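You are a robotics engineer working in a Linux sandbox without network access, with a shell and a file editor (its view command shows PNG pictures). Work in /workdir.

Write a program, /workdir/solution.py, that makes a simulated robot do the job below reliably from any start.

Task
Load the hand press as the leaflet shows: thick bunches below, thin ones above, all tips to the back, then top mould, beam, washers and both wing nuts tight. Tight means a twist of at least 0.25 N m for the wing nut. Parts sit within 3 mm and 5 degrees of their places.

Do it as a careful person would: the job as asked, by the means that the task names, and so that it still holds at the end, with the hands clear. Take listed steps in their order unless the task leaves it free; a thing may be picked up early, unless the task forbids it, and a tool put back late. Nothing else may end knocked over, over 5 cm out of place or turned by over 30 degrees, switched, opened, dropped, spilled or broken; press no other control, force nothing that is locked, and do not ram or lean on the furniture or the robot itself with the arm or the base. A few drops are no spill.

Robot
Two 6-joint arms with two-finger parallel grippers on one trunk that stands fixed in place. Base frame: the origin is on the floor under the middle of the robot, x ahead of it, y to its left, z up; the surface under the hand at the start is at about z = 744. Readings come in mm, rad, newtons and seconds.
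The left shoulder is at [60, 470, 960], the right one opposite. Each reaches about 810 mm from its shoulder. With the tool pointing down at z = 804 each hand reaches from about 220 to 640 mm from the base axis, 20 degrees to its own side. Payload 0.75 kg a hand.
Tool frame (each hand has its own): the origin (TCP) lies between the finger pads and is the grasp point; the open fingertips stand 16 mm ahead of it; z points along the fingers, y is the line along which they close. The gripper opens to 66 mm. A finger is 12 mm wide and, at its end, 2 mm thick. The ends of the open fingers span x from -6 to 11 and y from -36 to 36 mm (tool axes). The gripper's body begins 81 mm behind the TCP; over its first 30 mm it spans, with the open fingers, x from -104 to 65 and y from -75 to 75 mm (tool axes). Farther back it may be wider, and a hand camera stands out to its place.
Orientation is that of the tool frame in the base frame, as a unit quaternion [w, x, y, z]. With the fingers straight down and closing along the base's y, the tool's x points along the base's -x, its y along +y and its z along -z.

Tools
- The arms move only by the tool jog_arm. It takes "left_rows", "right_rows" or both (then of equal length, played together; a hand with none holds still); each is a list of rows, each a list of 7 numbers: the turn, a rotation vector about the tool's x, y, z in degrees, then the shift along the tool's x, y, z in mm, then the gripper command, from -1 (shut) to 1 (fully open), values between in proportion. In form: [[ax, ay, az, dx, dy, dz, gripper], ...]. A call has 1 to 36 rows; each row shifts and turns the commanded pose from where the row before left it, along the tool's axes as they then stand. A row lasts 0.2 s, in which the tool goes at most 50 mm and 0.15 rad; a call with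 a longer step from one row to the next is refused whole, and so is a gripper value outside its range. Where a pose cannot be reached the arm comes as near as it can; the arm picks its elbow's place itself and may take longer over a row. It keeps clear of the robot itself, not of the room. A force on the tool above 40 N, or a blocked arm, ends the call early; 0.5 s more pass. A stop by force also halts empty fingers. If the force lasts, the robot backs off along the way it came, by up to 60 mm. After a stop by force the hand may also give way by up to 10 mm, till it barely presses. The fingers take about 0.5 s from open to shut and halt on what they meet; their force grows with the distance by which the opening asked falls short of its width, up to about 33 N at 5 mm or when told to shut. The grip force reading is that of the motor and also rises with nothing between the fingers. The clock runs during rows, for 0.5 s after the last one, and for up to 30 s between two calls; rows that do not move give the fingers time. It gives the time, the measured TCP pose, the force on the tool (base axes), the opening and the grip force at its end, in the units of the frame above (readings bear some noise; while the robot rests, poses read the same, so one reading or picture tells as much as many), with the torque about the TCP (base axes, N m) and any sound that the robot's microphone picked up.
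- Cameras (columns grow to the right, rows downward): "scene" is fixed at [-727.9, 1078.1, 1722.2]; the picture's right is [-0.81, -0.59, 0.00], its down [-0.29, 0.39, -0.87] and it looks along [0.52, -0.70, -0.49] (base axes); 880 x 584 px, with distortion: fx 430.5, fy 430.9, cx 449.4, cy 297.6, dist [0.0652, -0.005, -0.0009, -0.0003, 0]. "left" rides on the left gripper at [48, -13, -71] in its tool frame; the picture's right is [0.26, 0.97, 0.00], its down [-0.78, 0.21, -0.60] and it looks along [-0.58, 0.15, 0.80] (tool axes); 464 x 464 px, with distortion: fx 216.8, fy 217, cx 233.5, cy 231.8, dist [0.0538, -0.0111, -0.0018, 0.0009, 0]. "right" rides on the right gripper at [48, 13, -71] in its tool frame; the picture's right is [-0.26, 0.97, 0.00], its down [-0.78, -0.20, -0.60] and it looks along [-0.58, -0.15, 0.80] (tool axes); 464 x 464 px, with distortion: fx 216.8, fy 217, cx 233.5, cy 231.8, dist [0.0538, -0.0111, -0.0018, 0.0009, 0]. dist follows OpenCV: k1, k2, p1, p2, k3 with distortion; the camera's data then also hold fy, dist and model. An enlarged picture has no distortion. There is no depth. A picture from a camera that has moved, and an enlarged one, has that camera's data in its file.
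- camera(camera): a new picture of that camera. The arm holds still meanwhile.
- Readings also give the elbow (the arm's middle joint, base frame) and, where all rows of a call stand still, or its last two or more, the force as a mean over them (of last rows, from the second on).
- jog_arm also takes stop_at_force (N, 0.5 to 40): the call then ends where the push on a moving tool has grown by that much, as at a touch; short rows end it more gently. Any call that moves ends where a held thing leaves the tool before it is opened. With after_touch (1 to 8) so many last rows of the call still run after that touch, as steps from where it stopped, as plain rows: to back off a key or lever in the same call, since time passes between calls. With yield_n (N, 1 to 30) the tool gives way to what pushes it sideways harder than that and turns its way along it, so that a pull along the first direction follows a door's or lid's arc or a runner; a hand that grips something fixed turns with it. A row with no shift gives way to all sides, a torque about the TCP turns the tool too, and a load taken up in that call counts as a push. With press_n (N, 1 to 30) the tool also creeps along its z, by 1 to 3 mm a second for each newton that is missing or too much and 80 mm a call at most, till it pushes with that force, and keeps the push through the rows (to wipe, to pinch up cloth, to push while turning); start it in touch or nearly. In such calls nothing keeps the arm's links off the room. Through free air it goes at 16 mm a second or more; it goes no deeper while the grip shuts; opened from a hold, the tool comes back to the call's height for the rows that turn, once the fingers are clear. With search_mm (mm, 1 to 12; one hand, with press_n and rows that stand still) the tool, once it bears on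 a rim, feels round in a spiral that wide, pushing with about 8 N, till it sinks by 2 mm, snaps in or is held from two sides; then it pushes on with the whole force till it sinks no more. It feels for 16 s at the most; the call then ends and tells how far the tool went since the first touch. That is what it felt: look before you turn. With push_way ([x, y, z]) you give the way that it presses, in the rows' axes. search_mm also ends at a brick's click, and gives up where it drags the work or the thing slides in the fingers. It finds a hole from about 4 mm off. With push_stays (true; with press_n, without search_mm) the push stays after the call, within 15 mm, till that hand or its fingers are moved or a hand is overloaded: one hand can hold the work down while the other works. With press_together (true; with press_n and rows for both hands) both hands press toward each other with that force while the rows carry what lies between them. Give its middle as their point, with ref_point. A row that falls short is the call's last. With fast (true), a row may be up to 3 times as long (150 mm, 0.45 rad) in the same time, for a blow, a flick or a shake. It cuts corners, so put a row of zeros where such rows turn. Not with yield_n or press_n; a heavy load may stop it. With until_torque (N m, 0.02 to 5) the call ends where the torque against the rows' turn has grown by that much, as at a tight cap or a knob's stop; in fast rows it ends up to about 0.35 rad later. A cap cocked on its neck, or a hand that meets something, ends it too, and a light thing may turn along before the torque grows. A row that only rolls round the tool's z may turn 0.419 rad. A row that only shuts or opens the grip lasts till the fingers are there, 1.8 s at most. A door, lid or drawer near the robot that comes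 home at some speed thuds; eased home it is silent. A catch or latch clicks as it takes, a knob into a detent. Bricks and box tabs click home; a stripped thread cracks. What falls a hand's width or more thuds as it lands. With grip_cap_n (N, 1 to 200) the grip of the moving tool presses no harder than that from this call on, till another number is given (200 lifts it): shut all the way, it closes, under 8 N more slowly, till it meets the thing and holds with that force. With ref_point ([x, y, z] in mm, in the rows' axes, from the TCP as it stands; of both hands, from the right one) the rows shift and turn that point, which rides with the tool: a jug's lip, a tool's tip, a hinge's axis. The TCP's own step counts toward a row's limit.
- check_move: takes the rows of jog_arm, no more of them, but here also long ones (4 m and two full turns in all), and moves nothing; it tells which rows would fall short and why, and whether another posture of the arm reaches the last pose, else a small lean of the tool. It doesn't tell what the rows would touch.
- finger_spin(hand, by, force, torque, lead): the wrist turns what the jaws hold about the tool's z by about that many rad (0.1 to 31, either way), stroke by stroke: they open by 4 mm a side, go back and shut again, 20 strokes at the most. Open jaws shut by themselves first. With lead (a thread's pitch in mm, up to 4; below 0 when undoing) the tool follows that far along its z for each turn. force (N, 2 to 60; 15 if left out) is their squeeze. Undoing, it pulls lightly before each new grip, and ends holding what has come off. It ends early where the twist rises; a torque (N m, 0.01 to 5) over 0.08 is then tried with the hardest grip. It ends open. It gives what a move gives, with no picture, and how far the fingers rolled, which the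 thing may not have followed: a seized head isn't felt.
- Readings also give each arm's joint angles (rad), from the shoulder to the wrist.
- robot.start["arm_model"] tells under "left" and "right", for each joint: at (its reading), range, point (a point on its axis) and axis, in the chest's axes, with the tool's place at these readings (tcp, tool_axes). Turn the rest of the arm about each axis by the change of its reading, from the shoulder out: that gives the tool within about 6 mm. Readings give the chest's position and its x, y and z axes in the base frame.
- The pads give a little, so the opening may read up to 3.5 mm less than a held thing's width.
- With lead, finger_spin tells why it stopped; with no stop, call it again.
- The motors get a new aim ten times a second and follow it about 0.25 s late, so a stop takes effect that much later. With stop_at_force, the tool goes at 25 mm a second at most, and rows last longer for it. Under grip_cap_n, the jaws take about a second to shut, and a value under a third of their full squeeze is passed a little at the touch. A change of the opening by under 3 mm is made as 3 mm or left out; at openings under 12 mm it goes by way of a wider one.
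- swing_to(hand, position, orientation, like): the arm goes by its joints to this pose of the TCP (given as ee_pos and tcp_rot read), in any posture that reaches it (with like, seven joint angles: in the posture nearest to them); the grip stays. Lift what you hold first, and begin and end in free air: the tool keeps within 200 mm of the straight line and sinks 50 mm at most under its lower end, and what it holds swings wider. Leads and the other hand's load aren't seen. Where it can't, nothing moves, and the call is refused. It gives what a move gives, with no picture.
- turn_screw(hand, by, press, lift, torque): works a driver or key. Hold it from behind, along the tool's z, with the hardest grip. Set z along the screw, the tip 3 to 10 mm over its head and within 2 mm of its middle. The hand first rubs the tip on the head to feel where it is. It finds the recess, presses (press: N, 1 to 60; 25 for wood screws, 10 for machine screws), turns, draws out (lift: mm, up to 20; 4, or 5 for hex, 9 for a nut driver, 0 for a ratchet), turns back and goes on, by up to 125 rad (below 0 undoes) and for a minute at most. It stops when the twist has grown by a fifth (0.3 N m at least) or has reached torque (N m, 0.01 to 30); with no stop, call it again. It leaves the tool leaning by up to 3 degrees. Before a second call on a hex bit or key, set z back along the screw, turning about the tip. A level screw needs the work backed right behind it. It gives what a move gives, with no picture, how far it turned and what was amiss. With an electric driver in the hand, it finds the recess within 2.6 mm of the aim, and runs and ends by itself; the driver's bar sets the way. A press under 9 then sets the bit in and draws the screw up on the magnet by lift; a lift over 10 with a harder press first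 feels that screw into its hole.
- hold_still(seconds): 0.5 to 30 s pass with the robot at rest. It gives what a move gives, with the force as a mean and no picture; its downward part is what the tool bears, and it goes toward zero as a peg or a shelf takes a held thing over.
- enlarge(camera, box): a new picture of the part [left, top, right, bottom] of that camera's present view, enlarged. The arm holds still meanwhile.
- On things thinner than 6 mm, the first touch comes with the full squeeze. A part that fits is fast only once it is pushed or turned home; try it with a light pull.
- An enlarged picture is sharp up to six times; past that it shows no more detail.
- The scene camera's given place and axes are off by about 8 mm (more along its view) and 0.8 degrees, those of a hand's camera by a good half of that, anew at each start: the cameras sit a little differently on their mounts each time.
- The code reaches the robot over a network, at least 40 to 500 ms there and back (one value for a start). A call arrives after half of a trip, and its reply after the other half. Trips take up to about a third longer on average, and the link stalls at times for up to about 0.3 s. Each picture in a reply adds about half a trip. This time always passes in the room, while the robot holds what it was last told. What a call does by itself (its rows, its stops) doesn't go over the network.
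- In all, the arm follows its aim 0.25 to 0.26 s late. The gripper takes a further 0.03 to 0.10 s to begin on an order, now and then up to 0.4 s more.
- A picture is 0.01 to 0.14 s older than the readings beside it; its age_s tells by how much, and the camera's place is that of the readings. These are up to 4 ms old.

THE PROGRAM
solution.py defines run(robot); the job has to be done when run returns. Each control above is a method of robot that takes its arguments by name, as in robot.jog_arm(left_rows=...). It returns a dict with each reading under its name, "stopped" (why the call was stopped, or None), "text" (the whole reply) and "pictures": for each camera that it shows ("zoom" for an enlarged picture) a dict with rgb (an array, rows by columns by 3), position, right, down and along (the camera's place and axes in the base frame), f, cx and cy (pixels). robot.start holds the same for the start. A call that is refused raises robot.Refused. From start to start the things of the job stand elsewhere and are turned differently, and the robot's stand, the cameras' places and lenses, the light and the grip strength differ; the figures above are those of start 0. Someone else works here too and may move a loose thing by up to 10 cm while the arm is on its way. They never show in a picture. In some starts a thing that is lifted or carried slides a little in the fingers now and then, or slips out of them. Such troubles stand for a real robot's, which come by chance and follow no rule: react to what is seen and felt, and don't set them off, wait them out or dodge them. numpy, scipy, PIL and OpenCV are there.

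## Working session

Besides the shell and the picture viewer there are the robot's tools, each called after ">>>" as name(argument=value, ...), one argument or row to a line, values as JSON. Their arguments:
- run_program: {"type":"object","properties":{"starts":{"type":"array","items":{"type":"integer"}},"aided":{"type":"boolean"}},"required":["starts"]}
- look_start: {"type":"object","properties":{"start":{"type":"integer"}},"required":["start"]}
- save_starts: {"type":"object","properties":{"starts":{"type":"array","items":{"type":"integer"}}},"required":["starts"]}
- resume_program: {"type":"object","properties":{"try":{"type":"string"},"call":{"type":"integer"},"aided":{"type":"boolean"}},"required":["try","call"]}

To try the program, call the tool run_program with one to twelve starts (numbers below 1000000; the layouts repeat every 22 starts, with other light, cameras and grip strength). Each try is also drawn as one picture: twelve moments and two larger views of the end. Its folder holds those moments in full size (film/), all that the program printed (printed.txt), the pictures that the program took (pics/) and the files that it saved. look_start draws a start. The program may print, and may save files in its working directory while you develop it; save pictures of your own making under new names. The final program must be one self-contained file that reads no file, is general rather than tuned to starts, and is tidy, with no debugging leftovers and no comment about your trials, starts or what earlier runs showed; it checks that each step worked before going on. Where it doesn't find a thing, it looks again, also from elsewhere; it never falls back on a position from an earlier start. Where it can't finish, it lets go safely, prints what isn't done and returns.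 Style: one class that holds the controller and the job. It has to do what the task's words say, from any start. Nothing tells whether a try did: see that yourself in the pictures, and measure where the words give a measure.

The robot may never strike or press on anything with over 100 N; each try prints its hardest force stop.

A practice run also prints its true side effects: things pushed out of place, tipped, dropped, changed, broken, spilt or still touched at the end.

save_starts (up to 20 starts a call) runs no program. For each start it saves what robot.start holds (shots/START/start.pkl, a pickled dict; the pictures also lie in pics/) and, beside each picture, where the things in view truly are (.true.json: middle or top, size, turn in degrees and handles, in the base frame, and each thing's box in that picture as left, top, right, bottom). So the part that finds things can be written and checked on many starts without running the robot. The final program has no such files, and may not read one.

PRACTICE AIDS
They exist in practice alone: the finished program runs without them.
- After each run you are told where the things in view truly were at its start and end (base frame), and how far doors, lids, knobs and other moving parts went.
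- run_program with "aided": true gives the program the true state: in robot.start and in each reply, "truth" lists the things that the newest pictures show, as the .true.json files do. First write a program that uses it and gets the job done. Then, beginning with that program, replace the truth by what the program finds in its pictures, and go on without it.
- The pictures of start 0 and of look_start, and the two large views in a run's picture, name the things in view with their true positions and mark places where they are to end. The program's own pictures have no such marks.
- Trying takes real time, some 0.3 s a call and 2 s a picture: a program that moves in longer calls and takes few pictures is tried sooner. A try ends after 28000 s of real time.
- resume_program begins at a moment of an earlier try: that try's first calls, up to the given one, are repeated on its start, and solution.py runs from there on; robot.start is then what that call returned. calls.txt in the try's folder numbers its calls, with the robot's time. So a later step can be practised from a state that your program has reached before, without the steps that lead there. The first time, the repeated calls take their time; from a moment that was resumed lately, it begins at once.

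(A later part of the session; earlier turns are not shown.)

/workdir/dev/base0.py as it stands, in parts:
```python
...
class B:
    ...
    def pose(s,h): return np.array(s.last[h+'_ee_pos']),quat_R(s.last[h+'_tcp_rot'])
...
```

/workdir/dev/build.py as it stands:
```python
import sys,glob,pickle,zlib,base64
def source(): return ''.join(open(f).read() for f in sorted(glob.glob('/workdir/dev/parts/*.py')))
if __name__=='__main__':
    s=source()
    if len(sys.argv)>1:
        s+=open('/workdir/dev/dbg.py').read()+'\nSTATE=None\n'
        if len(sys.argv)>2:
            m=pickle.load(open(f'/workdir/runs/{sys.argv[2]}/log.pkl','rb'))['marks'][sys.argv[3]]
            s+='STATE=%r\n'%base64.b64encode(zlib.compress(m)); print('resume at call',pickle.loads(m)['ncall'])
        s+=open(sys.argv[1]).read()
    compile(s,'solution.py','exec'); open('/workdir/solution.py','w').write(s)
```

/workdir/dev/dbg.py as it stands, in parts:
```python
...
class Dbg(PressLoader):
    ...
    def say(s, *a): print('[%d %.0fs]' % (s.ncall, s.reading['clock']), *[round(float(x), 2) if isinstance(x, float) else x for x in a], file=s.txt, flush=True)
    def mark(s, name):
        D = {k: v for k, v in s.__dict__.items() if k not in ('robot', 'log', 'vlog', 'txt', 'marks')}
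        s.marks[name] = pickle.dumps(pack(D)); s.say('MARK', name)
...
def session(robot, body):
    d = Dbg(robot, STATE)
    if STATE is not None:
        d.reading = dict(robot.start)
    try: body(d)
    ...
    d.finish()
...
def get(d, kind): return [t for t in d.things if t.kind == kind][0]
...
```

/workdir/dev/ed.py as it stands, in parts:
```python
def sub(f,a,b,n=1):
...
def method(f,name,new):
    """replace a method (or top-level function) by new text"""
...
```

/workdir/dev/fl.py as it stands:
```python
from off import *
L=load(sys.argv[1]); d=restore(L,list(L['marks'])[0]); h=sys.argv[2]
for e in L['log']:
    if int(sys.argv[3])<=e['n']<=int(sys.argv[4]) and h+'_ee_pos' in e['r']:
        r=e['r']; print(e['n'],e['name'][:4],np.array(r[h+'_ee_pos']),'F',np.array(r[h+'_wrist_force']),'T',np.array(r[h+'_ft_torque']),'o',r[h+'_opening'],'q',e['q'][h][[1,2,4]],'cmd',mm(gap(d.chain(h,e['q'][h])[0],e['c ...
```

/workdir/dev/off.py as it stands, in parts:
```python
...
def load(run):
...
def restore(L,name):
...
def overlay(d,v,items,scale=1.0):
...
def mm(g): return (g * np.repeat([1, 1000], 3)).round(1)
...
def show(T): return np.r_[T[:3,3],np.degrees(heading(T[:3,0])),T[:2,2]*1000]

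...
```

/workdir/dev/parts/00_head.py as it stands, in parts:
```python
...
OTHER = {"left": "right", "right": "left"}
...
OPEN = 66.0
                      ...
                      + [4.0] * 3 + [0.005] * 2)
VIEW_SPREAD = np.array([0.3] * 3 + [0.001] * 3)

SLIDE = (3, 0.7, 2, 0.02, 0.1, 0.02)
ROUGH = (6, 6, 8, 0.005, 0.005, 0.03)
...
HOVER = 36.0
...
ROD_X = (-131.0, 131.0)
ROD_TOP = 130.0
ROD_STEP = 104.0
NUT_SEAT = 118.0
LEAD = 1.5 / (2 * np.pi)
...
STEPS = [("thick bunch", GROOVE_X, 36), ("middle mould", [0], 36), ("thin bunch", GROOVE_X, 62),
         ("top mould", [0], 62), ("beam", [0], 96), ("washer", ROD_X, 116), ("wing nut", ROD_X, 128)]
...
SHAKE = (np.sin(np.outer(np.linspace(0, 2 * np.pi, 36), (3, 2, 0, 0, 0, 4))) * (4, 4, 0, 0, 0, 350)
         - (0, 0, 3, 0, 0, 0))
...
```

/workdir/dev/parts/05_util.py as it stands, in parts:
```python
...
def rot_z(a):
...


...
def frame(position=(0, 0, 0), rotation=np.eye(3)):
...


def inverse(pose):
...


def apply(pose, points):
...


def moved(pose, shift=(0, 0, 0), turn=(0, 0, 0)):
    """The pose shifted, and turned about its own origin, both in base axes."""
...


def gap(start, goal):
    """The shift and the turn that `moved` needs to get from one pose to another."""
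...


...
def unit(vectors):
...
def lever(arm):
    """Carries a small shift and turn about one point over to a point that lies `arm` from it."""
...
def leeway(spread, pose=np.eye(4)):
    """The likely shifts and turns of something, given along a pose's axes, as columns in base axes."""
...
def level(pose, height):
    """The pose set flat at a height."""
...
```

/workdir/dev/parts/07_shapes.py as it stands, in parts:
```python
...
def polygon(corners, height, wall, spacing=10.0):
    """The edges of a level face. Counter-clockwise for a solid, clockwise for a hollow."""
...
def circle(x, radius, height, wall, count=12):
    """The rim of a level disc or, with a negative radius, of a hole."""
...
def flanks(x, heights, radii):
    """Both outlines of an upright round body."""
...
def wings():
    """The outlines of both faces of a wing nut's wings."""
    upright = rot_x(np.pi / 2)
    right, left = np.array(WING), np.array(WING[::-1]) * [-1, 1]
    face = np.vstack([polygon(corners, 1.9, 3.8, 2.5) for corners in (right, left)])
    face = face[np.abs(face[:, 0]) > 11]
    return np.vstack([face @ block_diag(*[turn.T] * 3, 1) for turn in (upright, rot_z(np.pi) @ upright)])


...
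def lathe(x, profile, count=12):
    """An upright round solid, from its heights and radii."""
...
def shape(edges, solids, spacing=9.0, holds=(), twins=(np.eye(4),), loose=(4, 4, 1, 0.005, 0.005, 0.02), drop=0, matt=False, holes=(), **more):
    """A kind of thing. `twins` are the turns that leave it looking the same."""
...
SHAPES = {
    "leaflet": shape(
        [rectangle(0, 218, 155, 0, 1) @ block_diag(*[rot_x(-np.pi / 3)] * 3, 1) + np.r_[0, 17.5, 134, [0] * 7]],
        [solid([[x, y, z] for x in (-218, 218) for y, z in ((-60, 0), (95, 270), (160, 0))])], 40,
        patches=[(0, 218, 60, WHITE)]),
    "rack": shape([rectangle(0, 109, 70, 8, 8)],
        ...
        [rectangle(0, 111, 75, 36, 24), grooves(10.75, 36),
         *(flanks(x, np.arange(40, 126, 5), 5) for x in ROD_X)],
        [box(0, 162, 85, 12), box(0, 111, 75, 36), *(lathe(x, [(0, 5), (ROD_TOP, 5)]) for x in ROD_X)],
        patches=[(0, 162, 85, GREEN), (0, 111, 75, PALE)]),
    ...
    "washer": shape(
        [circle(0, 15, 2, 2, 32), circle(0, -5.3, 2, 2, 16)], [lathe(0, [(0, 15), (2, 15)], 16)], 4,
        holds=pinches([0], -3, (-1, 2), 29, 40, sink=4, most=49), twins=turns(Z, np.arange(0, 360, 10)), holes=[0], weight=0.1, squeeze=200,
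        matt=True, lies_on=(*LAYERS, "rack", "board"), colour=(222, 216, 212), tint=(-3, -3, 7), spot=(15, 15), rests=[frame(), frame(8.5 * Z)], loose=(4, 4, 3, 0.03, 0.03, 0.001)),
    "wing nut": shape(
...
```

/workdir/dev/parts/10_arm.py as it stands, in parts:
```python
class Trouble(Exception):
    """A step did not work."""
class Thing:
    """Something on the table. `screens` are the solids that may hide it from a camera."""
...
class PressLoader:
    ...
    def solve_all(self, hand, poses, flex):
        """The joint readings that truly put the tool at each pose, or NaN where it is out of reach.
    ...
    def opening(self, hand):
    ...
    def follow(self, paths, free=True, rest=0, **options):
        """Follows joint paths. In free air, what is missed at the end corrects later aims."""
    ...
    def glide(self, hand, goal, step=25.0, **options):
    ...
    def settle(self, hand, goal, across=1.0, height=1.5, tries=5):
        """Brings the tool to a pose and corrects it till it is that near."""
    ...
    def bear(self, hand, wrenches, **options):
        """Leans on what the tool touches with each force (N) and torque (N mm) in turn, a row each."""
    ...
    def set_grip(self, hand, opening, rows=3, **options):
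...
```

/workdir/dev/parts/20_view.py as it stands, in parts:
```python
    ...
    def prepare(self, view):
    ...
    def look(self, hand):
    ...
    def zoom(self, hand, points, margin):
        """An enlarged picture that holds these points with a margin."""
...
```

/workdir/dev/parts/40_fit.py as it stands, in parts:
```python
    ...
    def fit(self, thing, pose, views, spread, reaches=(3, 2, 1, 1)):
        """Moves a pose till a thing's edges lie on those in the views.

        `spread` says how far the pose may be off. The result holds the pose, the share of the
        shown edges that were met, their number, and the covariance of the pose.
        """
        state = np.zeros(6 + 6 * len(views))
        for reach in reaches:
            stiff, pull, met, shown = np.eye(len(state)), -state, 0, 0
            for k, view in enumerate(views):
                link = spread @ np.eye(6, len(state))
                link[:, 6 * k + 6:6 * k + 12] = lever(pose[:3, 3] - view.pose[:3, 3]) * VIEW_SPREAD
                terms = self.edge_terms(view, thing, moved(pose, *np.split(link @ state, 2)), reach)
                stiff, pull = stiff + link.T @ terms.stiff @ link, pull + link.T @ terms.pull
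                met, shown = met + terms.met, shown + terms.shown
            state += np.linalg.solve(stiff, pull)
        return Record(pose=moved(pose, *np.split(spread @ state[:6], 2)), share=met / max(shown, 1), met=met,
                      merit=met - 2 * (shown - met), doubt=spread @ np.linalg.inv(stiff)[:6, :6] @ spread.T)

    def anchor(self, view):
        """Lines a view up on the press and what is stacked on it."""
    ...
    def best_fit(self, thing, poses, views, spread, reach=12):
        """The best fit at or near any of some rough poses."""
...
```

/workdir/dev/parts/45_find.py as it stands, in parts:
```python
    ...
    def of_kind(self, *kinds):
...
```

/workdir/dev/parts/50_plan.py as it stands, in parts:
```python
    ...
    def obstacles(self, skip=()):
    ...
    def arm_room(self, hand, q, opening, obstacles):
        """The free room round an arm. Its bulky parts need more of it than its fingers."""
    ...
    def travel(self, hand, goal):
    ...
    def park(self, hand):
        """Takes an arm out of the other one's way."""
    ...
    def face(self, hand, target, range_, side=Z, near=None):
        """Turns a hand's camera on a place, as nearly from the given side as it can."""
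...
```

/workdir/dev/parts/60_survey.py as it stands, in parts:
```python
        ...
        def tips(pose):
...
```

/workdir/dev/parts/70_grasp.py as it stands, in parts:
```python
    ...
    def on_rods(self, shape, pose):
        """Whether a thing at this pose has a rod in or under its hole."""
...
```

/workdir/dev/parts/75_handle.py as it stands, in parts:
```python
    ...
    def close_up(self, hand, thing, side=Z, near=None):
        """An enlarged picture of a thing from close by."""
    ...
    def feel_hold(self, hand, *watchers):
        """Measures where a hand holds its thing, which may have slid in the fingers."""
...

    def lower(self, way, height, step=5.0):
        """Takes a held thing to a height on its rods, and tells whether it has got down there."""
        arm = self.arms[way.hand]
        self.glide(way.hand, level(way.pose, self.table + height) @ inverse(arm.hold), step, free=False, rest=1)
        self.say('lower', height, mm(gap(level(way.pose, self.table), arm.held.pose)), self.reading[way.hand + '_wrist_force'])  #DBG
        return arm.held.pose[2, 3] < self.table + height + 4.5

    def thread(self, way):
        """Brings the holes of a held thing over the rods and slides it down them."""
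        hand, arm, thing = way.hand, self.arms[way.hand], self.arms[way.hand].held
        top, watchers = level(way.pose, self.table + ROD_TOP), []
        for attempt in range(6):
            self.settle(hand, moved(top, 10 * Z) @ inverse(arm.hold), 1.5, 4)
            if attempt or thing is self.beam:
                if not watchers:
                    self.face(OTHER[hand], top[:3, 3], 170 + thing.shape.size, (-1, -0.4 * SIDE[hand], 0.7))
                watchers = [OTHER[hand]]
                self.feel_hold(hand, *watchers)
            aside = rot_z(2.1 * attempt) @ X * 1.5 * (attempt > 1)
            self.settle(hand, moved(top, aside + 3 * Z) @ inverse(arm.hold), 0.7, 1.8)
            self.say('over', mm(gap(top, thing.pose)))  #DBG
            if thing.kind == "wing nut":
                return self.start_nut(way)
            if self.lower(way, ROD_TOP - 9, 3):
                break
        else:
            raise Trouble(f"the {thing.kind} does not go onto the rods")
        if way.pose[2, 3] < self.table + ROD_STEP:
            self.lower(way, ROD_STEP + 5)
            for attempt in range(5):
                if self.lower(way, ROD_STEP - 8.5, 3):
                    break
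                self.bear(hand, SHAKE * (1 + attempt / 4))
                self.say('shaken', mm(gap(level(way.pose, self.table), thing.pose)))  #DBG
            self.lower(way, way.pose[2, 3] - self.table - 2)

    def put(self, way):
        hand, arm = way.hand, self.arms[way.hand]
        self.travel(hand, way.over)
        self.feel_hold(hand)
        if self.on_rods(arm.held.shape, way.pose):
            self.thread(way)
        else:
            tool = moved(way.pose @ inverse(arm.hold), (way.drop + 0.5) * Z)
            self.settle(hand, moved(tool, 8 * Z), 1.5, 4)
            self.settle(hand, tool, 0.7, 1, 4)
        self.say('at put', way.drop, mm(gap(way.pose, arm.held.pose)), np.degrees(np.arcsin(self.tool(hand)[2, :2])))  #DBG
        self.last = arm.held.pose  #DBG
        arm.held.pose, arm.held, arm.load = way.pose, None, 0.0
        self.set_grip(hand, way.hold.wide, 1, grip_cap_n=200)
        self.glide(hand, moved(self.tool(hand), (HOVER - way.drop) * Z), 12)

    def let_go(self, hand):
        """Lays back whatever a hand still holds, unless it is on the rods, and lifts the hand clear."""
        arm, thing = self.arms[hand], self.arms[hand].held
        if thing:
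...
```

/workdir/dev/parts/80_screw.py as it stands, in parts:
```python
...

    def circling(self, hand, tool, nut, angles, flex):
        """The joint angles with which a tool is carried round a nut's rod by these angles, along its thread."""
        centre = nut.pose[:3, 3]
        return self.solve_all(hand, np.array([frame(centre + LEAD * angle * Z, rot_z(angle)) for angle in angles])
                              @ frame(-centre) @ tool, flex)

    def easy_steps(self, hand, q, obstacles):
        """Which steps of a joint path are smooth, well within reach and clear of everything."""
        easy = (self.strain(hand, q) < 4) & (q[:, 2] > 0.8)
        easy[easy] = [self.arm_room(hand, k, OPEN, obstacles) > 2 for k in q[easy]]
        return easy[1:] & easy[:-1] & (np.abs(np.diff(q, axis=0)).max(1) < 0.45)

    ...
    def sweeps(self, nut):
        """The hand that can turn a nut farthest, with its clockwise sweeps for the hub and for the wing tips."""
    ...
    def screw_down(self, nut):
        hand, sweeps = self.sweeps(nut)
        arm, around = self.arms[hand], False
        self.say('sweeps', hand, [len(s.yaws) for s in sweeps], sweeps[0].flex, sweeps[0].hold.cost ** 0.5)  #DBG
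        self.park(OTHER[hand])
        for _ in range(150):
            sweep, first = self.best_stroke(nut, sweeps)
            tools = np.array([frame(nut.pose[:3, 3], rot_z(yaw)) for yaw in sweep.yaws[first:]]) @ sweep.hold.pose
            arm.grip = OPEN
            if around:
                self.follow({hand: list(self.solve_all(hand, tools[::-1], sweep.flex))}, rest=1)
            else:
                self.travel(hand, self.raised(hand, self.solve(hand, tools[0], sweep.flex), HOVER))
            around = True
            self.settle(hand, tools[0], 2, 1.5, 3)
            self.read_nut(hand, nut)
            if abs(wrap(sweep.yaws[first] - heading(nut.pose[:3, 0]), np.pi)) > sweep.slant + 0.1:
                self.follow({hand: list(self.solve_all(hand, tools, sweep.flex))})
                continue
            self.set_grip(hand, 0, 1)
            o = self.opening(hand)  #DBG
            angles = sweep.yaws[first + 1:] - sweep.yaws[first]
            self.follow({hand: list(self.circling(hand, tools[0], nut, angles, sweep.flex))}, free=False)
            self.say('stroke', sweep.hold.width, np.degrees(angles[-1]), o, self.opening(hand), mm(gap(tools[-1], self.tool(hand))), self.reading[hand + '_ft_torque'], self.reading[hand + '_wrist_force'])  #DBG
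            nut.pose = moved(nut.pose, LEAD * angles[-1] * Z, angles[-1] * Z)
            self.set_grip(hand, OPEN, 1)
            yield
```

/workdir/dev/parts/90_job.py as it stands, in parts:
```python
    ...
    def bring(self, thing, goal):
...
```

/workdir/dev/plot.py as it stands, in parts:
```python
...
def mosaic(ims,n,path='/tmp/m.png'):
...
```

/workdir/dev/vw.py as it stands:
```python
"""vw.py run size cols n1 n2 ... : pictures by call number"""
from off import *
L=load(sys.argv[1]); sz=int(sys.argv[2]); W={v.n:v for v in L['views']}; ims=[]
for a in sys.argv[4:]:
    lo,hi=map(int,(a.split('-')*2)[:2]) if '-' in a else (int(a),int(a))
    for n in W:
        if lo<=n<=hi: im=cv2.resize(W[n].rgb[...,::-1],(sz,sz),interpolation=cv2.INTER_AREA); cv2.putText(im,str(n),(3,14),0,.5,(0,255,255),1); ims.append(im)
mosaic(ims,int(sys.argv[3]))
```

```bash
cd /workdir/dev && cat > t12.py <<'E'
def body(d):
    n=d.of_kind('wing nut')[0]
    for side in [(-1,0,.3),(0,1,.3),(-1,1,.5),(-1,-1,.6),(0,0,1),(1,1,1),(1,-1,1.5)]:
        d.close_up('left',n,side)
    top=apply(d.press.pose,(-131,0,125))
    for side in [(-1,0,.2),(0,1,.2),(-1,1,.6),(0,0,1),(-.3,-1,.5)]:
        d.face('left',top,130,side); d.zoom('left',np.array([top]),22); d.look('left')
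def run(robot): session(robot,body)
E
python3 build.py t12.py 023_start9 stack
```

```text
resume at call 151
```

>>> resume_program(
  try="023_start9",
  call=151,
  aided=true,
)

```text
start 9: the program ran to its end; ended at 377 s after 34 calls; force stops 0; side effects: none; picture: runs/025_start9/film.png
truly, at the start (base frame, mm): middle mould middle [291.0, 47.0, 745.0], turned -86.0 degrees; top mould middle [555.0, 501.0, 749.0], turned -76.0 degrees; press beam middle [350.0, 441.0, 742.0], turned -89.0 degrees; thick bunch middle [693.0, -247.0, 742.0], turned 96.0 degrees; thick bunch middle [472.0, -128.0, 742.0], turned 19.0 degrees; thick bunch middle [558.0, -461.0, 742.0], turned 17.0 degrees; thick bunch middle [492.0, -294.0, 750.0], turned 4.0 degrees; thick bunch middle [495.0, -330.0, 750.0], turned 4.0 degrees; thick bunch middle [497.0, -366.0, 750.0], turned -176.0 degrees; thin bunch middle [337.0, -147.0, 740.0], turned 4.0 degrees; thin bunch middle [329.0, -233.0, 748.0], turned 3.0 degrees; thin bunch middle [331.0, -269.0, 748.0], turned 3.0 degrees; thin bunch middle [333.0, -305.0, 748.0], turned -177.0 degrees; thin bunch middle [335.0, -340.0, 748.0], turned 3.0 degrees; thin bunch middle [313.0, -498.0, 740.0], turned 176.0 degrees; press washer middle [283.0, 336.0, 750.0], turned -84.0 degrees
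truly, at the end (base frame, mm): middle mould middle [479.0, 59.0, 781.0], turned -86.0 degrees; top mould middle [479.0, 59.0, 811.0], turned -86.0 degrees; press beam middle [481.0, 58.0, 838.0], turned 94.0 degrees; thick bunch middle [693.0, -247.0, 742.0], turned 96.0 degrees; thick bunch middle [472.0, -128.0, 742.0], turned 19.0 degrees; thick bunch middle [558.0, -461.0, 742.0], turned 17.0 degrees; thick bunch middle [492.0, -294.0, 750.0], turned 4.0 degrees; thick bunch middle [495.0, -330.0, 750.0], turned 4.0 degrees; thick bunch middle [497.0, -366.0, 750.0], turned -176.0 degrees; thin bunch middle [337.0, -147.0, 740.0], turned 4.0 degrees; thin bunch middle [329.0, -233.0, 748.0], turned 3.0 degrees; thin bunch middle [331.0, -269.0, 748.0], turned 3.0 degrees; thin bunch middle [333.0, -305.0, 748.0], turned -177.0 degrees; thin bunch middle [335.0, -340.0, 748.0], turned 3.0 degrees; thin bunch middle [313.0, -498.0, 740.0], turned 176.0 degrees; press washer middle [489.0, -72.0, 850.0], turned 57.0 degrees
```

```bash
cd /workdir/dev && cat > c21.py <<'E'
from off import *
L=load('025_start9'); d=restore(load('023_start9'),'stack'); V=[d.prepare(v) for v in L['views']]; n=d.of_kind('wing nut')[0]
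f=d.best_fit(n,[n.pose],V[:7],leeway(n.shape.loose)); print(show(f.pose)-[0,0,d.table,0,0,0],f.share)
ims=[overlay(d,v,[(n,f.pose)],1.4) for v in V[:7]]; c=ims[0].shape[0]//2; ims=[i[c-230:c+230,c-230:c+230] for i in ims]
for v in V[7::2]:
    p=v.pose; d.anchor(v); print(mm(gap(p,v.pose))); ims.append(cv2.resize(overlay(d,v,[(t,t.pose) for t in d.things if t.done]),(460,460),interpolation=cv2.INTER_AREA))
mosaic(ims,4)
E
python3 c21.py
```

```text
[283.13 512.4    2.65 112.84  -2.36 242.43] 0.8413685847589425
[ 1.1  0.3  1.2 -0.2  0.   0.5]
[-0.3  0.5  3.3  2.6 -1.6  1.4]
[ 0.4  0.6  0.8 -1.5 -5.4 -0.3]
[-0.2 -0.5  2.4 -1.1  0.1  0.2]
[-0.5 -0.5  1.7  1.8 -1.8 -0.6]
```

View /tmp/m.png

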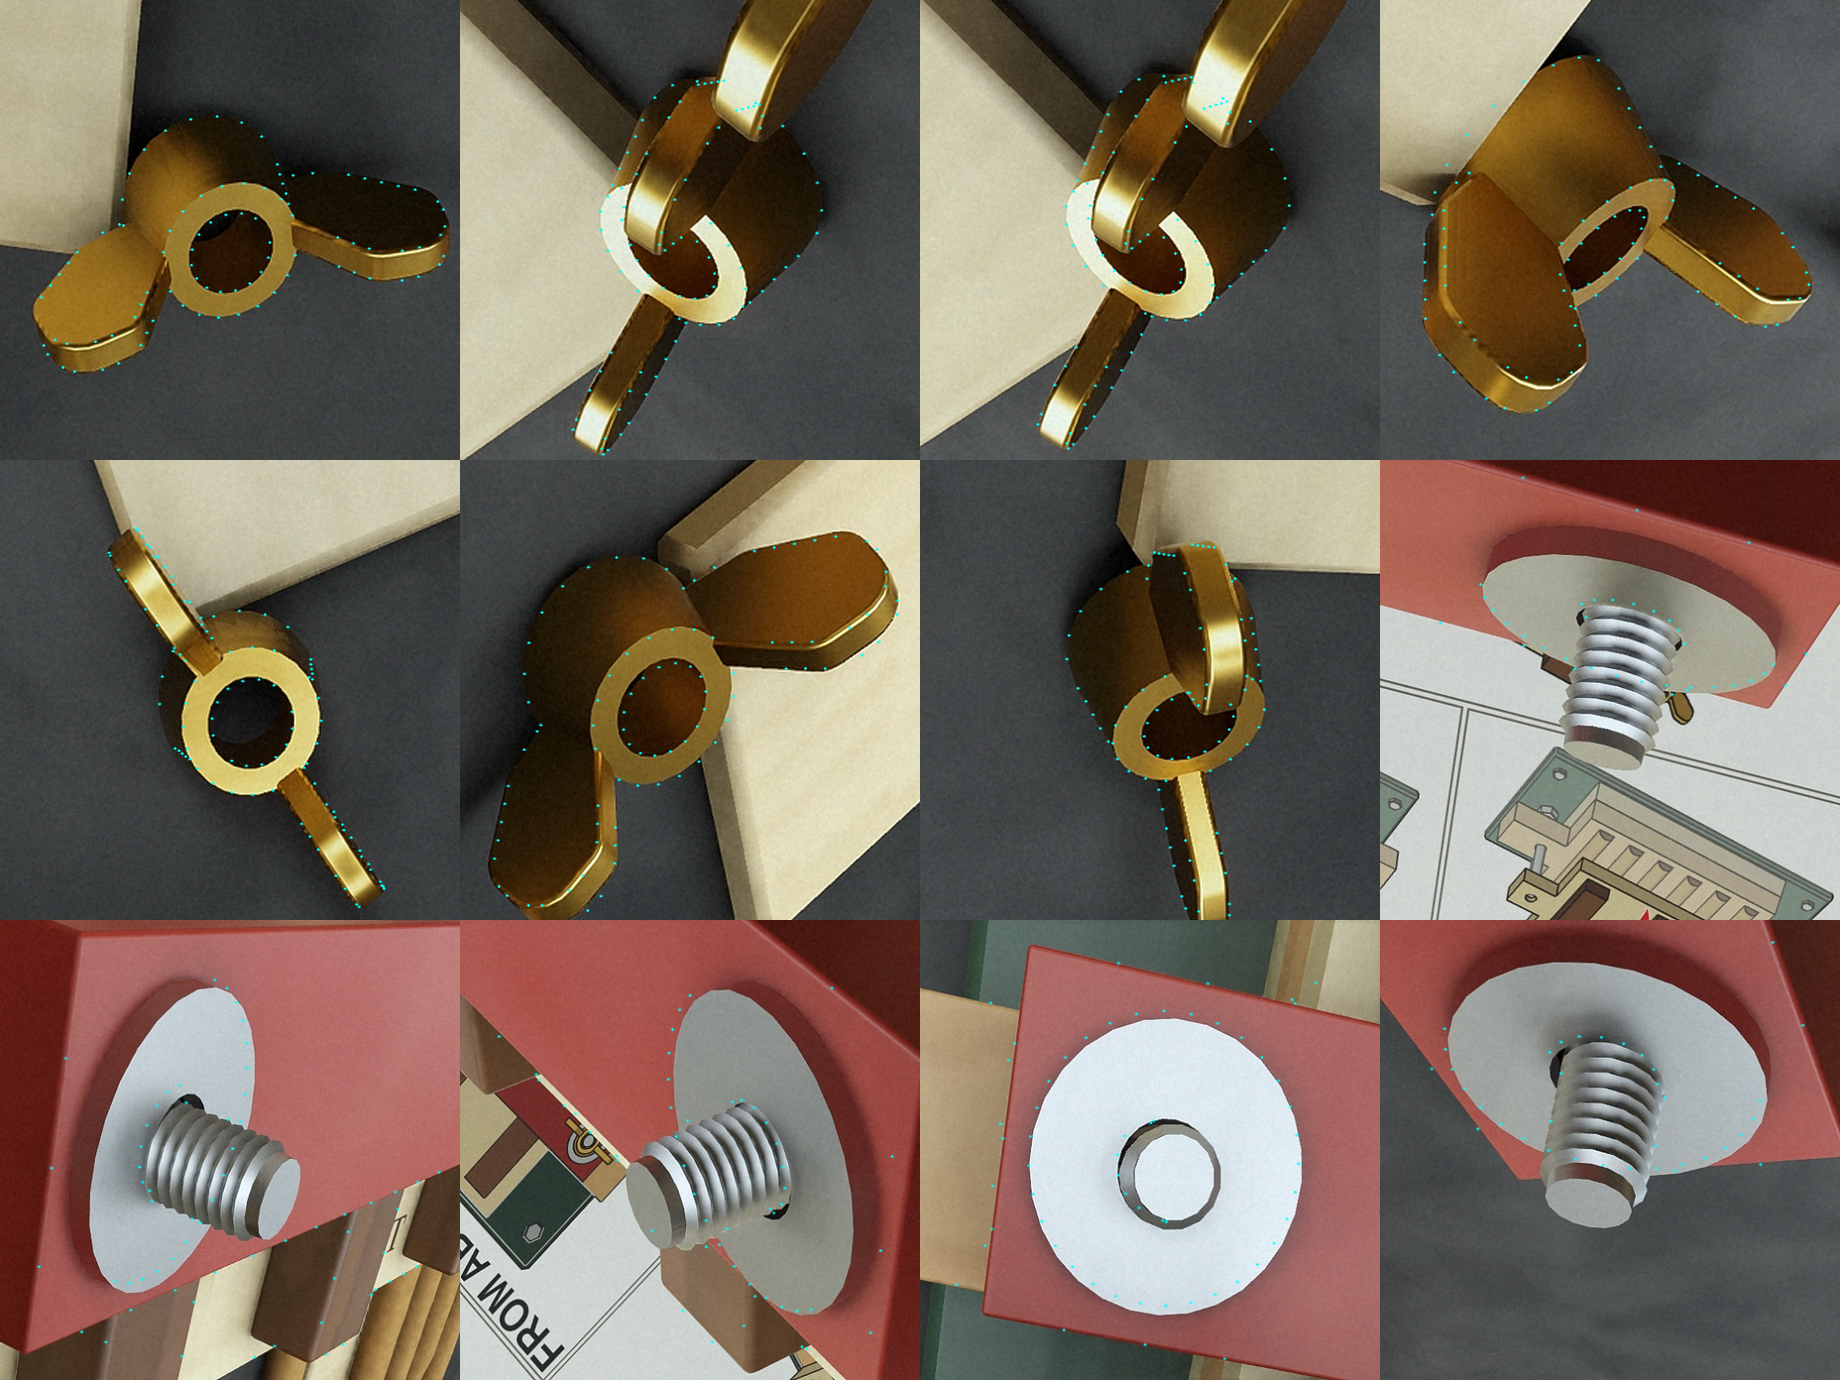

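```bash
cd /workdir/dev && cat > c22.py <<'E'
from off import *
L=load('025_start9'); d=restore(load('023_start9'),'stack'); V=[d.prepare(v) for v in L['views']]; P=inverse(d.press.pose)
for t in d.things:
    if t.done: print(t.kind,show(P@t.pose))
Vz=V[7::2]; Vw=V[8::2]
for r in (3.6,3.8,4,4.2):
    SHAPES['tip']=shape([circle(0,r,0,3,24)],[lathe(0,[(-3,r),(0,r)])]); t=Thing('tip',d.press.pose@frame((-131,0,130)))
    f=d.best_fit(t,[t.pose],Vz,leeway((1,1,1,.001,.001,.001)),5); f=d.fit(t,f.pose,Vz,leeway((1,1,1,.001,.001,.001)),(1,1,.4,.3,.2)); print('tip',r,show(P@f.pose),f.share)
for k in ('washer','beam','top mould','middle mould','press'):
    t=d.of_kind(k)[0]; t.screens=d.obstacles([t]); 
    for W in (Vz,Vw): f=d.best_fit(t,[t.pose],W,leeway((2,2,2,.001,.001,.003)),6); print(k,show(P@f.pose),f.share,f.met)
t=d.of_kind('washer')[0]; t.screens=[]
for r in (14.6,14.8,15,15.2):
  for h in (2,2.5,3):
    SHAPES['w']=shape([circle(0,r,h,h,32),circle(0,-r,0,-h,32)],[lathe(0,[(0,r),(h,r)],32)]); w=Thing('w',moved(t.pose,-Z))
    f=d.best_fit(w,[w.pose],Vz,leeway((1,1,1,.001,.001,.001)),5); f=d.fit(w,f.pose,Vz,leeway((1,1,1,.001,.001,.001)),(1,1,.4,.3,.2)); print('w',r,h,show(P@f.pose),f.share)
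print(d.table,[(t['name'],t['centre'],t['size']) for t in L['log'][-1]['r'].get('truth',[])if 'bunch' not in t['name']])
E
python3 c22.py
```

```text
middle mould [-0.81 -0.82 37.19 -0.    0.94 -0.94]
press [ 0.  0.  0. -0.  0.  0.]
top mould [-0.74 -1.   63.26  0.05  1.31 -1.86]
beam [   1.69    1.07   96.9  -179.67    5.86    1.74]
washer [-130.24    0.96  117.31  180.      1.1     0.91]
washer [ 131.    0.  116. -160.    0.    0.]
tip 3.6 [-130.43   -0.27  130.59    0.     -0.09   -0.13] 0.4954128440366973
tip 3.8 [-130.47   -0.11  130.61   -0.11    0.93    1.58] 0.8807339449541285
tip 4 [-130.52   -0.07  130.58   -0.01   -0.67   -0.05] 0.963302752293578
tip 4.2 [-130.64   -0.01  130.57    0.01   -0.37    1.05] 0.6880733944954128
washer [-130.42    0.55  116.13 -180.      1.19    1.17] 0.9 108
washer [-130.38    0.46  116.03  180.      1.08    0.9 ] 0.8429752066115702 102
beam [   1.5     1.1    94.89 -179.86    2.54    2.84] 1.0 39
beam [   1.44    0.78   95.   -179.88    3.68    2.2 ] 0.9421052631578948 179
top mould [-0.26 -1.41 60.89  0.    1.27 -1.84] 0.9411764705882353 16
top mould [-0.41 -0.71 61.11  0.12  1.21 -2.48] 0.9351851851851852 202
middle mould [-0.81 -0.82 37.19 -0.    0.94 -0.94] 0.0 0
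middle mould [-0.49 -0.9  35.32 -0.03  0.88 -0.89] 0.9824561403508771 56
press [ 0.  0.  0. -0.  0.  0.] 0.0 0
press [-0.3   0.23 -0.71 -0.   -0.01  0.02] 0.8 8
w 14.6 2 [-130.35    0.17  116.39  180.      1.16   -0.2 ] 0.3033175355450237
w 14.6 2.5 [-130.48   -0.03  115.77  180.      0.72   -0.44] 0.40186915887850466
w 14.6 3 [-130.7     0.07  115.23  179.95    1.19   -0.83] 0.40186915887850466
w 14.8 2 [-130.54    0.29  116.32  179.95    0.68    1.68] 0.5971563981042654
w 14.8 2.5 [-130.52    0.28  115.83 -179.98    1.1    -0.24] 0.6822429906542056
w 14.8 3 [-130.55    0.38  115.3   179.94    1.23    1.77] 0.6619718309859155
w 15 2 [-130.38    0.48  116.09 -179.95    0.58   -0.84] 0.6919431279620853
w 15 2.5 [-130.4     0.51  115.59  179.9     1.66   -1.  ] 0.784037558685446
w 15 3 [-130.4     0.52  115.08  180.      0.66    0.23] 0.8356807511737089
w 15.2 2 [-130.38    0.54  115.75  179.96    2.62    0.92] 0.46919431279620855
w 15.2 2.5 [-130.5     0.7   115.32 -180.      0.67   -0.68] 0.6084905660377359
w 15.2 3 [-130.43    0.68  114.86  179.92    0.95    0.37] 0.6995305164319249
732.1617371465396 [('middle mould', [479.0, 59.0, 781.0], [344.0, 150.0, 26.0]), ('top mould', [479.0, 59.0, 811.0], [300.0, 150.0, 34.0]), ('press beam', [481.0, 58.0, 838.0], [300.0, 38.0, 20.0]), ('press washer', [489.0, -72.0, 850.0], [30.0, 30.0, 2.0])]
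```

```bash
cd /workdir/dev && cat > /tmp/e.py <<'E'
from ed import *
sub('00','ROD_TOP = 130.0','ROD_TOP = 131.0'); sub('00','NUT_SEAT = 118.0','NUT_SEAT = 118.5')
sub('07','''*(flanks(x, np.arange(40, 126, 5), 5) for x in ROD_X)],''','''*(flanks(x, np.arange(40, 101, 5), 5) for x in ROD_X), *(circle(x, 4, ROD_TOP, 3, 20) for x in ROD_X)],''')
sub('07','lathe(x, [(0, 5), (ROD_TOP, 5)])','lathe(x, [(0, 5), (ROD_TOP - 3, 5), (ROD_TOP, 4)])')
sub('07','[circle(0, 15, 2, 2, 32), circle(0, -5.3, 2, 2, 16)], [lathe(0, [(0, 15), (2, 15)], 16)]','[circle(0, 15, 2.5, 2.5, 32), circle(0, -5.3, 2.5, 2.5, 16)], [lathe(0, [(0, 15), (2.5, 15)], 16)]')
sub('07','frame(8.5 * Z)]','frame(8 * Z)]')
sub('07','polygon(corners, 1.9, 3.8, 2.5)','polygon(corners, 1.75, 3.5, 2.5)')
sub('40','''                link[:, 6 * k + 6:6 * k + 12] = lever(pose[:3, 3] - view.pose[:3, 3]) * VIEW_SPREAD
''','''                ray = pose[:3, 3] - view.pose[:3, 3]
                link[:, 6 * k + 6:6 * k + 12] = lever(ray) * VIEW_SPREAD
                link[:3, 6 * k + 6:6 * k + 9] += RANGE_SPREAD * np.outer(ray, unit(ray))
''')
sub('00','''[0.001] * 3)
''','''[0.001] * 3)
RANGE_SPREAD = 0.012
''')
method('75','lower','''
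    def lower(self, way, height, step=5.0):
        """Takes a held thing to a height on its rods, and tells how far it has stayed above that."""
        arm = self.arms[way.hand]
        self.glide(way.hand, level(way.pose, self.table + height) @ inverse(arm.hold), step, free=False, rest=1)
        self.say('lower', height, mm(gap(level(way.pose, self.table), arm.held.pose)), self.reading[way.hand + '_wrist_force'])  #DBG
        return arm.held.pose[2, 3] - self.table - height

    def watch(self, hand):
        """Turns the other hand's camera on a held thing, from the side that the holding hand cannot judge."""
        thing, other, across = self.arms[hand].held, OTHER[hand], self.tool(hand)[:3, 1]
        across = across * np.sign(across @ (self.arms[other].shoulder - thing.middle))
        self.face(other, thing.middle, 170 + thing.shape.size, across + 0.6 * Z)
        return other

    def find_rods(self, way):
        """Brings the holes of a held thing over the rods and sets them lightly on the tips."""
        hand, arm, thing = way.hand, self.arms[way.hand], self.arms[way.hand].held
        top, watchers = level(way.pose, self.table + ROD_TOP), []
        for attempt in range(10):
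            self.settle(hand, moved(top, 8 * Z) @ inverse(arm.hold), 1.5, 3)
            if attempt or "mould" not in thing.kind:
                watchers = watchers or [self.watch(hand)]
                self.feel_hold(hand, *watchers)
            aside = rot_z(2.4 * attempt) @ X * (attempt > 3)
            self.settle(hand, moved(top, aside + 3 * Z) @ inverse(arm.hold), 0.6, 1.5, 8)
            self.say('over', mm(gap(top, thing.pose)))  #DBG
            short = self.lower(way, ROD_TOP - 4, 2)
            if thing.kind == "wing nut":
                self.feel_hold(hand, *watchers)
                self.say('tip', mm(gap(top, thing.pose)))  #DBG
                if thing.pose[2, 3] < top[2, 3] - 1.3:
                    return
            elif short < 2.5 or self.lower(way, ROD_TOP - 7, 2) < 3.5:
                return
        raise Trouble(f"the {thing.kind} does not go onto the rods")
''')
method('75','thread','''
    def slide_down(self, way):
        """Slides a held thing down the rods, and shakes it where it catches."""
        if way.pose[2, 3] < self.table + ROD_STEP:
            self.lower(way, ROD_STEP + 5)
            for attempt in range(5):
                if self.arms[way.hand].held.pose[2, 3] < self.table + ROD_STEP - 4 or self.lower(way, ROD_STEP - 8.5, 3) < 4.5:
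                    break
                self.bear(way.hand, SHAKE * (1 + attempt / 4))
                self.say('shaken')  #DBG
        self.lower(way, way.pose[2, 3] - self.table + (6 if self.arms[way.hand].held.kind == "washer" else -2))
''')
method('75','put','''
    def put(self, way):
        hand, arm, thing = way.hand, self.arms[way.hand], self.arms[way.hand].held
        self.travel(hand, way.over)
        self.feel_hold(hand)
        if not self.on_rods(thing.shape, way.pose):
            tool = moved(way.pose @ inverse(arm.hold), (way.drop + 0.5) * Z)
            self.settle(hand, moved(tool, 8 * Z), 1.5, 4)
            self.settle(hand, tool, 0.7, 1, 4)
        elif thing.kind == "wing nut":
            self.start_nut(way)
        else:
            self.find_rods(way)
            self.slide_down(way)
        self.say('at put', way.drop, mm(gap(way.pose, arm.held.pose)), np.degrees(np.arcsin(self.tool(hand)[2, :2])))  #DBG
        thing.pose, arm.held, arm.load = way.pose, None, 0.0
        self.set_grip(hand, way.hold.wide, 1, grip_cap_n=200)
        self.glide(hand, moved(self.tool(hand), (HOVER - way.drop) * Z), 12)
''')
method('80','start_nut','''
    def swing_nut(self, way, height, angle):
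        """Turns a held nut about its rod by an angle, or as far as the arm easily can."""
        hand, arm, angles = way.hand, self.arms[way.hand], np.arange(0, angle, 0.05 * np.sign(angle))
        pose = level(way.pose, self.table + height)
        q = self.circling(hand, pose @ inverse(arm.hold), pose[:3, 3], angles, arm.q[4])
        count = np.argmin([*self.easy_steps(hand, q, self.obstacles([arm.held]), way.hold.wide), False])
        self.follow({hand: list(q[:count + 1])}, free=angle > 0)
        way.pose = way.pose @ frame(rotation=rot_z(angles[count]))
        self.say('swing', angles[count], mm(gap(way.pose, arm.held.pose)), self.reading[hand + '_wrist_force'], self.opening(hand))  #DBG

    def start_nut(self, way):
        """Sets a held nut on the tip of its rod and turns it till the thread takes it."""
        self.settle(way.hand, level(way.pose, self.table + ROD_TOP + 9) @ inverse(self.arms[way.hand].hold), 3, 3)
        self.swing_nut(way, ROD_TOP + 9, 1.0)
        self.find_rods(way)
        self.park(OTHER[way.hand])
        self.swing_nut(way, ROD_TOP - 4, -2.0)
''')
method('80','circling','''
    def circling(self, hand, tool, centre, angles, flex):
        """The joint angles with which a tool is carried round a rod by these angles, along its thread."""
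        return self.solve_all(hand, np.array([frame(centre + LEAD * angle * Z, rot_z(angle)) for angle in angles])
                              @ frame(-centre) @ tool, flex)
''')
sub('80','self.circling(hand, tools[0], nut, ','self.circling(hand, tools[0], nut.pose[:3, 3], ')
sub('80','def easy_steps(self, hand, q, obstacles):','def easy_steps(self, hand, q, obstacles, opening=OPEN):'); sub('80','self.arm_room(hand, k, OPEN, obstacles)','self.arm_room(hand, k, opening, obstacles)')
E
PYTHONPATH=. python3 /tmp/e.py
cat > t11.py <<'E'
def body(d):
    for t in d.things:
        if t.done and t is not d.press: t.pose=level(t.pose,d.table+[z for k,_,z in STEPS if k==t.kind][0])
    th=d.of_kind('washer')[1]
    if not th.done: d.bring(th,d.press.pose@frame((131,0,116))); th.done=True; d.mark('stack')
    for n,x in zip(d.of_kind('wing nut'),ROD_X):
        goal=d.press.pose@frame((x,0,128))
        if n.done: continue
        if not d.on_rods(n.shape,n.pose):
            h=d.bring(n,goal); d.mark('nut%d'%x)
            if not h: continue
        k=0; zs=[]
        for _ in d.screw_down(n):
            zs.append(n.pose[2,3]); k+=n.pose[2,3]<d.table+119.5
            if k==1: d.mark('seat%d'%x)
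            if k>7 or len(zs)>75: break
        d.glide(h:=d.sweeps(n)[0],moved(d.tool(h),40*Z)); n.done=True
def run(robot): session(robot,body)
E
python3 build.py t11.py 023_start9 stack
```

```text
resume at call 151
```

>>> resume_program(
  try="023_start9",
  call=151,
  aided=true,
)

```text
start 9: the program ran to its end; ended at 602 s after 86 calls; force stops 0; side effects: wm nut0 is still touched; picture: runs/026_start9/film.png
truly, at the start (base frame, mm): middle mould middle [291.0, 47.0, 745.0], turned -86.0 degrees; top mould middle [555.0, 501.0, 749.0], turned -76.0 degrees; press beam middle [350.0, 441.0, 742.0], turned -89.0 degrees; thick bunch middle [693.0, -247.0, 742.0], turned 96.0 degrees; thick bunch middle [472.0, -128.0, 742.0], turned 19.0 degrees; thick bunch middle [558.0, -461.0, 742.0], turned 17.0 degrees; thick bunch middle [492.0, -294.0, 750.0], turned 4.0 degrees; thick bunch middle [495.0, -330.0, 750.0], turned 4.0 degrees; thick bunch middle [497.0, -366.0, 750.0], turned -176.0 degrees; thin bunch middle [337.0, -147.0, 740.0], turned 4.0 degrees; thin bunch middle [329.0, -233.0, 748.0], turned 3.0 degrees; thin bunch middle [331.0, -269.0, 748.0], turned 3.0 degrees; thin bunch middle [333.0, -305.0, 748.0], turned -177.0 degrees; thin bunch middle [335.0, -340.0, 748.0], turned 3.0 degrees; thin bunch middle [313.0, -498.0, 740.0], turned 176.0 degrees; press washer middle [283.0, 336.0, 750.0], turned -84.0 degrees
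truly, at the end (base frame, mm): middle mould middle [479.0, 59.0, 781.0], turned -86.0 degrees; top mould middle [479.0, 59.0, 811.0], turned -86.0 degrees; press beam middle [481.0, 58.0, 838.0], turned 94.0 degrees; thick bunch middle [693.0, -247.0, 742.0], turned 96.0 degrees; thick bunch middle [472.0, -128.0, 742.0], turned 19.0 degrees; thick bunch middle [558.0, -461.0, 742.0], turned 17.0 degrees; thick bunch middle [492.0, -294.0, 750.0], turned 4.0 degrees; thick bunch middle [495.0, -330.0, 750.0], turned 4.0 degrees; thick bunch middle [497.0, -366.0, 750.0], turned -176.0 degrees; thin bunch middle [337.0, -147.0, 740.0], turned 4.0 degrees; thin bunch middle [329.0, -233.0, 748.0], turned 3.0 degrees; thin bunch middle [331.0, -269.0, 748.0], turned 3.0 degrees; thin bunch middle [333.0, -305.0, 748.0], turned -177.0 degrees; thin bunch middle [335.0, -340.0, 748.0], turned 3.0 degrees; thin bunch middle [313.0, -498.0, 740.0], turned 176.0 degrees; press washer middle [473.0, 189.0, 849.0], turned 49.0 degrees
hand): the held thing left the tool; the commanded pose is now the measured one
```

```bash
cd /workdir/dev && W=170 ./lg 026_start9 | head -130
```

```text
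[156] inspect wing nut 0.92 172 [-0.41 0.46 0.62]
[156] plan left 16.38 True
[158] hover 0.87 82 [0 0.12 -0.26] [-19.48 -5.75]
[160] at grasp [0.8 -0.53 0.14 0 0 0]
[161] shut 18.7 33.2
[165] hold 0.78 57 [1.6 0.2 -0.8 -31.3 20.9 -15] [0.3 0.7 1.1 10.8 6.7 3.1]
[167] swing 0.95 [0 1.5 11.8 0.9 3.3 -7.3] [14.9, -8.1, -2.8] 18.7
[170] hold 0.86 104 [-1 0.1 0.1 -14 -14.4 14] [0.3 0.3 0.4 6.1 5.7 3]
[172] over [-0.4 -0.3 3.5 -4.3 2.5 0.6]
[173] lower 127.0 [0.3 -0.4 127.9 1.7 1.5 -1.3] [5.2, -2.5, 8.1]
[175] hold 0.82 99 [0.6 -0.6 0.1 -13 6.2 -25.1] [0.3 0.3 0.4 5.7 5.3 2.8]
[175] tip [-0.5 -0.6 -3.3 13.9 2.5 24.9]
[178] swing -1.95 [0 -0.3 -0.1 1.1 -1 6] [-16.0, 10.2, 2.8] 18.5
[178] at put 0 [0 -0.3 -0.1 1.1 -1 6] [-7.7 -3.14]
[180] MARK nut-131
[180] sweeps left [68, 68] 1 0.12
[186] nut 1.0 92 [-0.3 -0.5 -0.3 -0.2 0.1 29.7] 127.69
[189] stroke 48 -330.0 49.1 49.1 [-0.2 -0.7 -0.3 -2.1 1.9 13.9] [0.16, 0.14, 0.04] [12.8, -9.4, 0.5]
[193] nut 0.95 84 [0.1 -0.9 0.8 -3.2 2.8 22.5] 127.11
[196] stroke 48 -335.0 16.0 15.5 [-1.3 -0.1 0.2 -0.1 1.2 3.1] [0.27, 0.3, 0.06] [6.2, -5.8, 2.8]
[201] nut 0.98 94 [0.2 -1.1 1.5 -1.2 -6.3 771.5] 127.24
[206] nut 0.92 88 [0.2 -0.8 -0.6 0.7 -2.3 4.8] 126.61
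[209] stroke 19 -335.0 17.2 15.8 [-0.6 -0.5 0.4 -2.2 -1.2 6.9] [0.27, 0.2, 0.0] [12.1, -7.7, -0.5]
[213] nut 0.98 84 [-0.2 -0.7 -1.2 2.1 -7.8 295] 124.06
[216] stroke 48 -280.0 48.7 48.5 [0 -1 -0.8 -0.6 -3.9 14.7] [0.13, 0.08, 0.04] [13.2, -9.6, 0.8]
[220] nut 0.88 83 [-0.2 -0.3 -0.1 -1.3 -3.5 46.6] 122.82
[223] stroke 19 -285.0 18.5 18.1 [-1.1 -0.6 -1.6 0.9 -0.8 6.1] [0.36, 0.21, 0.02] [10.9, -8.5, -0.4]
[227] nut 0.92 85 [-0.2 -0.6 0.6 3.9 -5.5 14.4] 122.23
[230] stroke 48 -275.0 48.9 48.9 [-1.1 -0.6 -1.3 1.4 -2.5 5.1] [0.1, -0.12, 0.01] [8.8, -7.7, 0.0]
[234] nut 0.87 75 [0 -0.5 -0.3 2 -2.6 2.9] 120.8
[237] STOPPED stopped in row 31 (left hand): the held thing left the tool
[237] Traceback (most recent call last):
 File "solution.py", line 1738, in session
 try: body(d)
 ~~~~^^^
 File "solution.py", line 1775, in body
 for _ in d.screw_down(n):
 ~~~~~~~~~~~~^^^
 File "solution.py", line 1678, in screw_down
 self.follow({hand: list(self.circling(hand, tools[0], nut.pose[:3, 3], angles, sweep.flex))}, free=False)
 ~~~~~~~~~~~^^^^^^^^^^^^^^^^^^^^^^^^^^^^^^^^^^^^^^^^^^^^^^^^^^^^^^^^^^^^^^^^^^^^^^^^^^^^^^^^^^^^^^^^^^^^^^
 File "solution.py", line 574, in follow
 self.drive(aims, **options)
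 ~~~~~~~~~~^^^^^^^^^^^^^^^^^
 File "solution.py", line 556, in drive
 raise Trouble(reply["stopped"] or "the arm fell short")
<run_path>.Trouble: stopped in row 31 (left hand): the held thing left the tool
```

```bash
cd /workdir/dev && python3 vw.py 026_start9 400 4 169-175 193 201 227 234; python3 fl.py 026_start9 left 231 240; python3 - <<'E'
import pickle
L=pickle.load(open('/workdir/runs/026_start9/log.pkl','rb'))
for e in L['log']:
    t=[(t['centre'],t['yaw'],t['tilt']) for t in e['r'].get('truth',[]) if 'nut' in t['name'] and t['centre'][2]>800]
    if t and e['name']=='enlarge': print(e['n'],t)
E
```

```text
231 jog_ [466.1 189.  875.5] F [ 7.9 -7.  -5.9] T [-0.04 -0.24 -0.07] o 65.9 q [0.49 1.51 1.  ] cmd [ 4.7 -0.9 17.6]
232 jog_ [475.  187.2 874.3] F [10.7 -6.8  1. ] T [ 0.23  0.17 -0.08] o 65.9 q [0.68 1.18 1.39] cmd [ 3.2 -2.4 13. ]
233 jog_ [468.1 190.9 877.7] F [14.2 -8.  -3.6] T [0.04 0.29 0.03] o 65.9 q [0.48 1.51 1.01] cmd [ 3.5 -2.  16.1]
235 jog_ [467.9 191.4 877.7] F [ 5.4 -3.2 -0.3] T [-0.08 -0.28 -0.03] o 16.0 q [0.48 1.51 1.01] cmd [ 3.1 -2.9 17. ]
236 jog_ [474.8 183.7 876.9] F [ 14.7 -10.1   3.8] T [0.04 0.36 0.07] o 15.1 q [0.68 1.17 1.39] cmd [ 1.5 -1.  10. ]
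237 jog_ [468.7 188.1 880.3] F [ 3.9 -2.1  1. ] T [ 0.26  0.19 -0.06] o 0.0 q [0.48 1.5  1.01] cmd [ 2.2 -0.  11.8]
```

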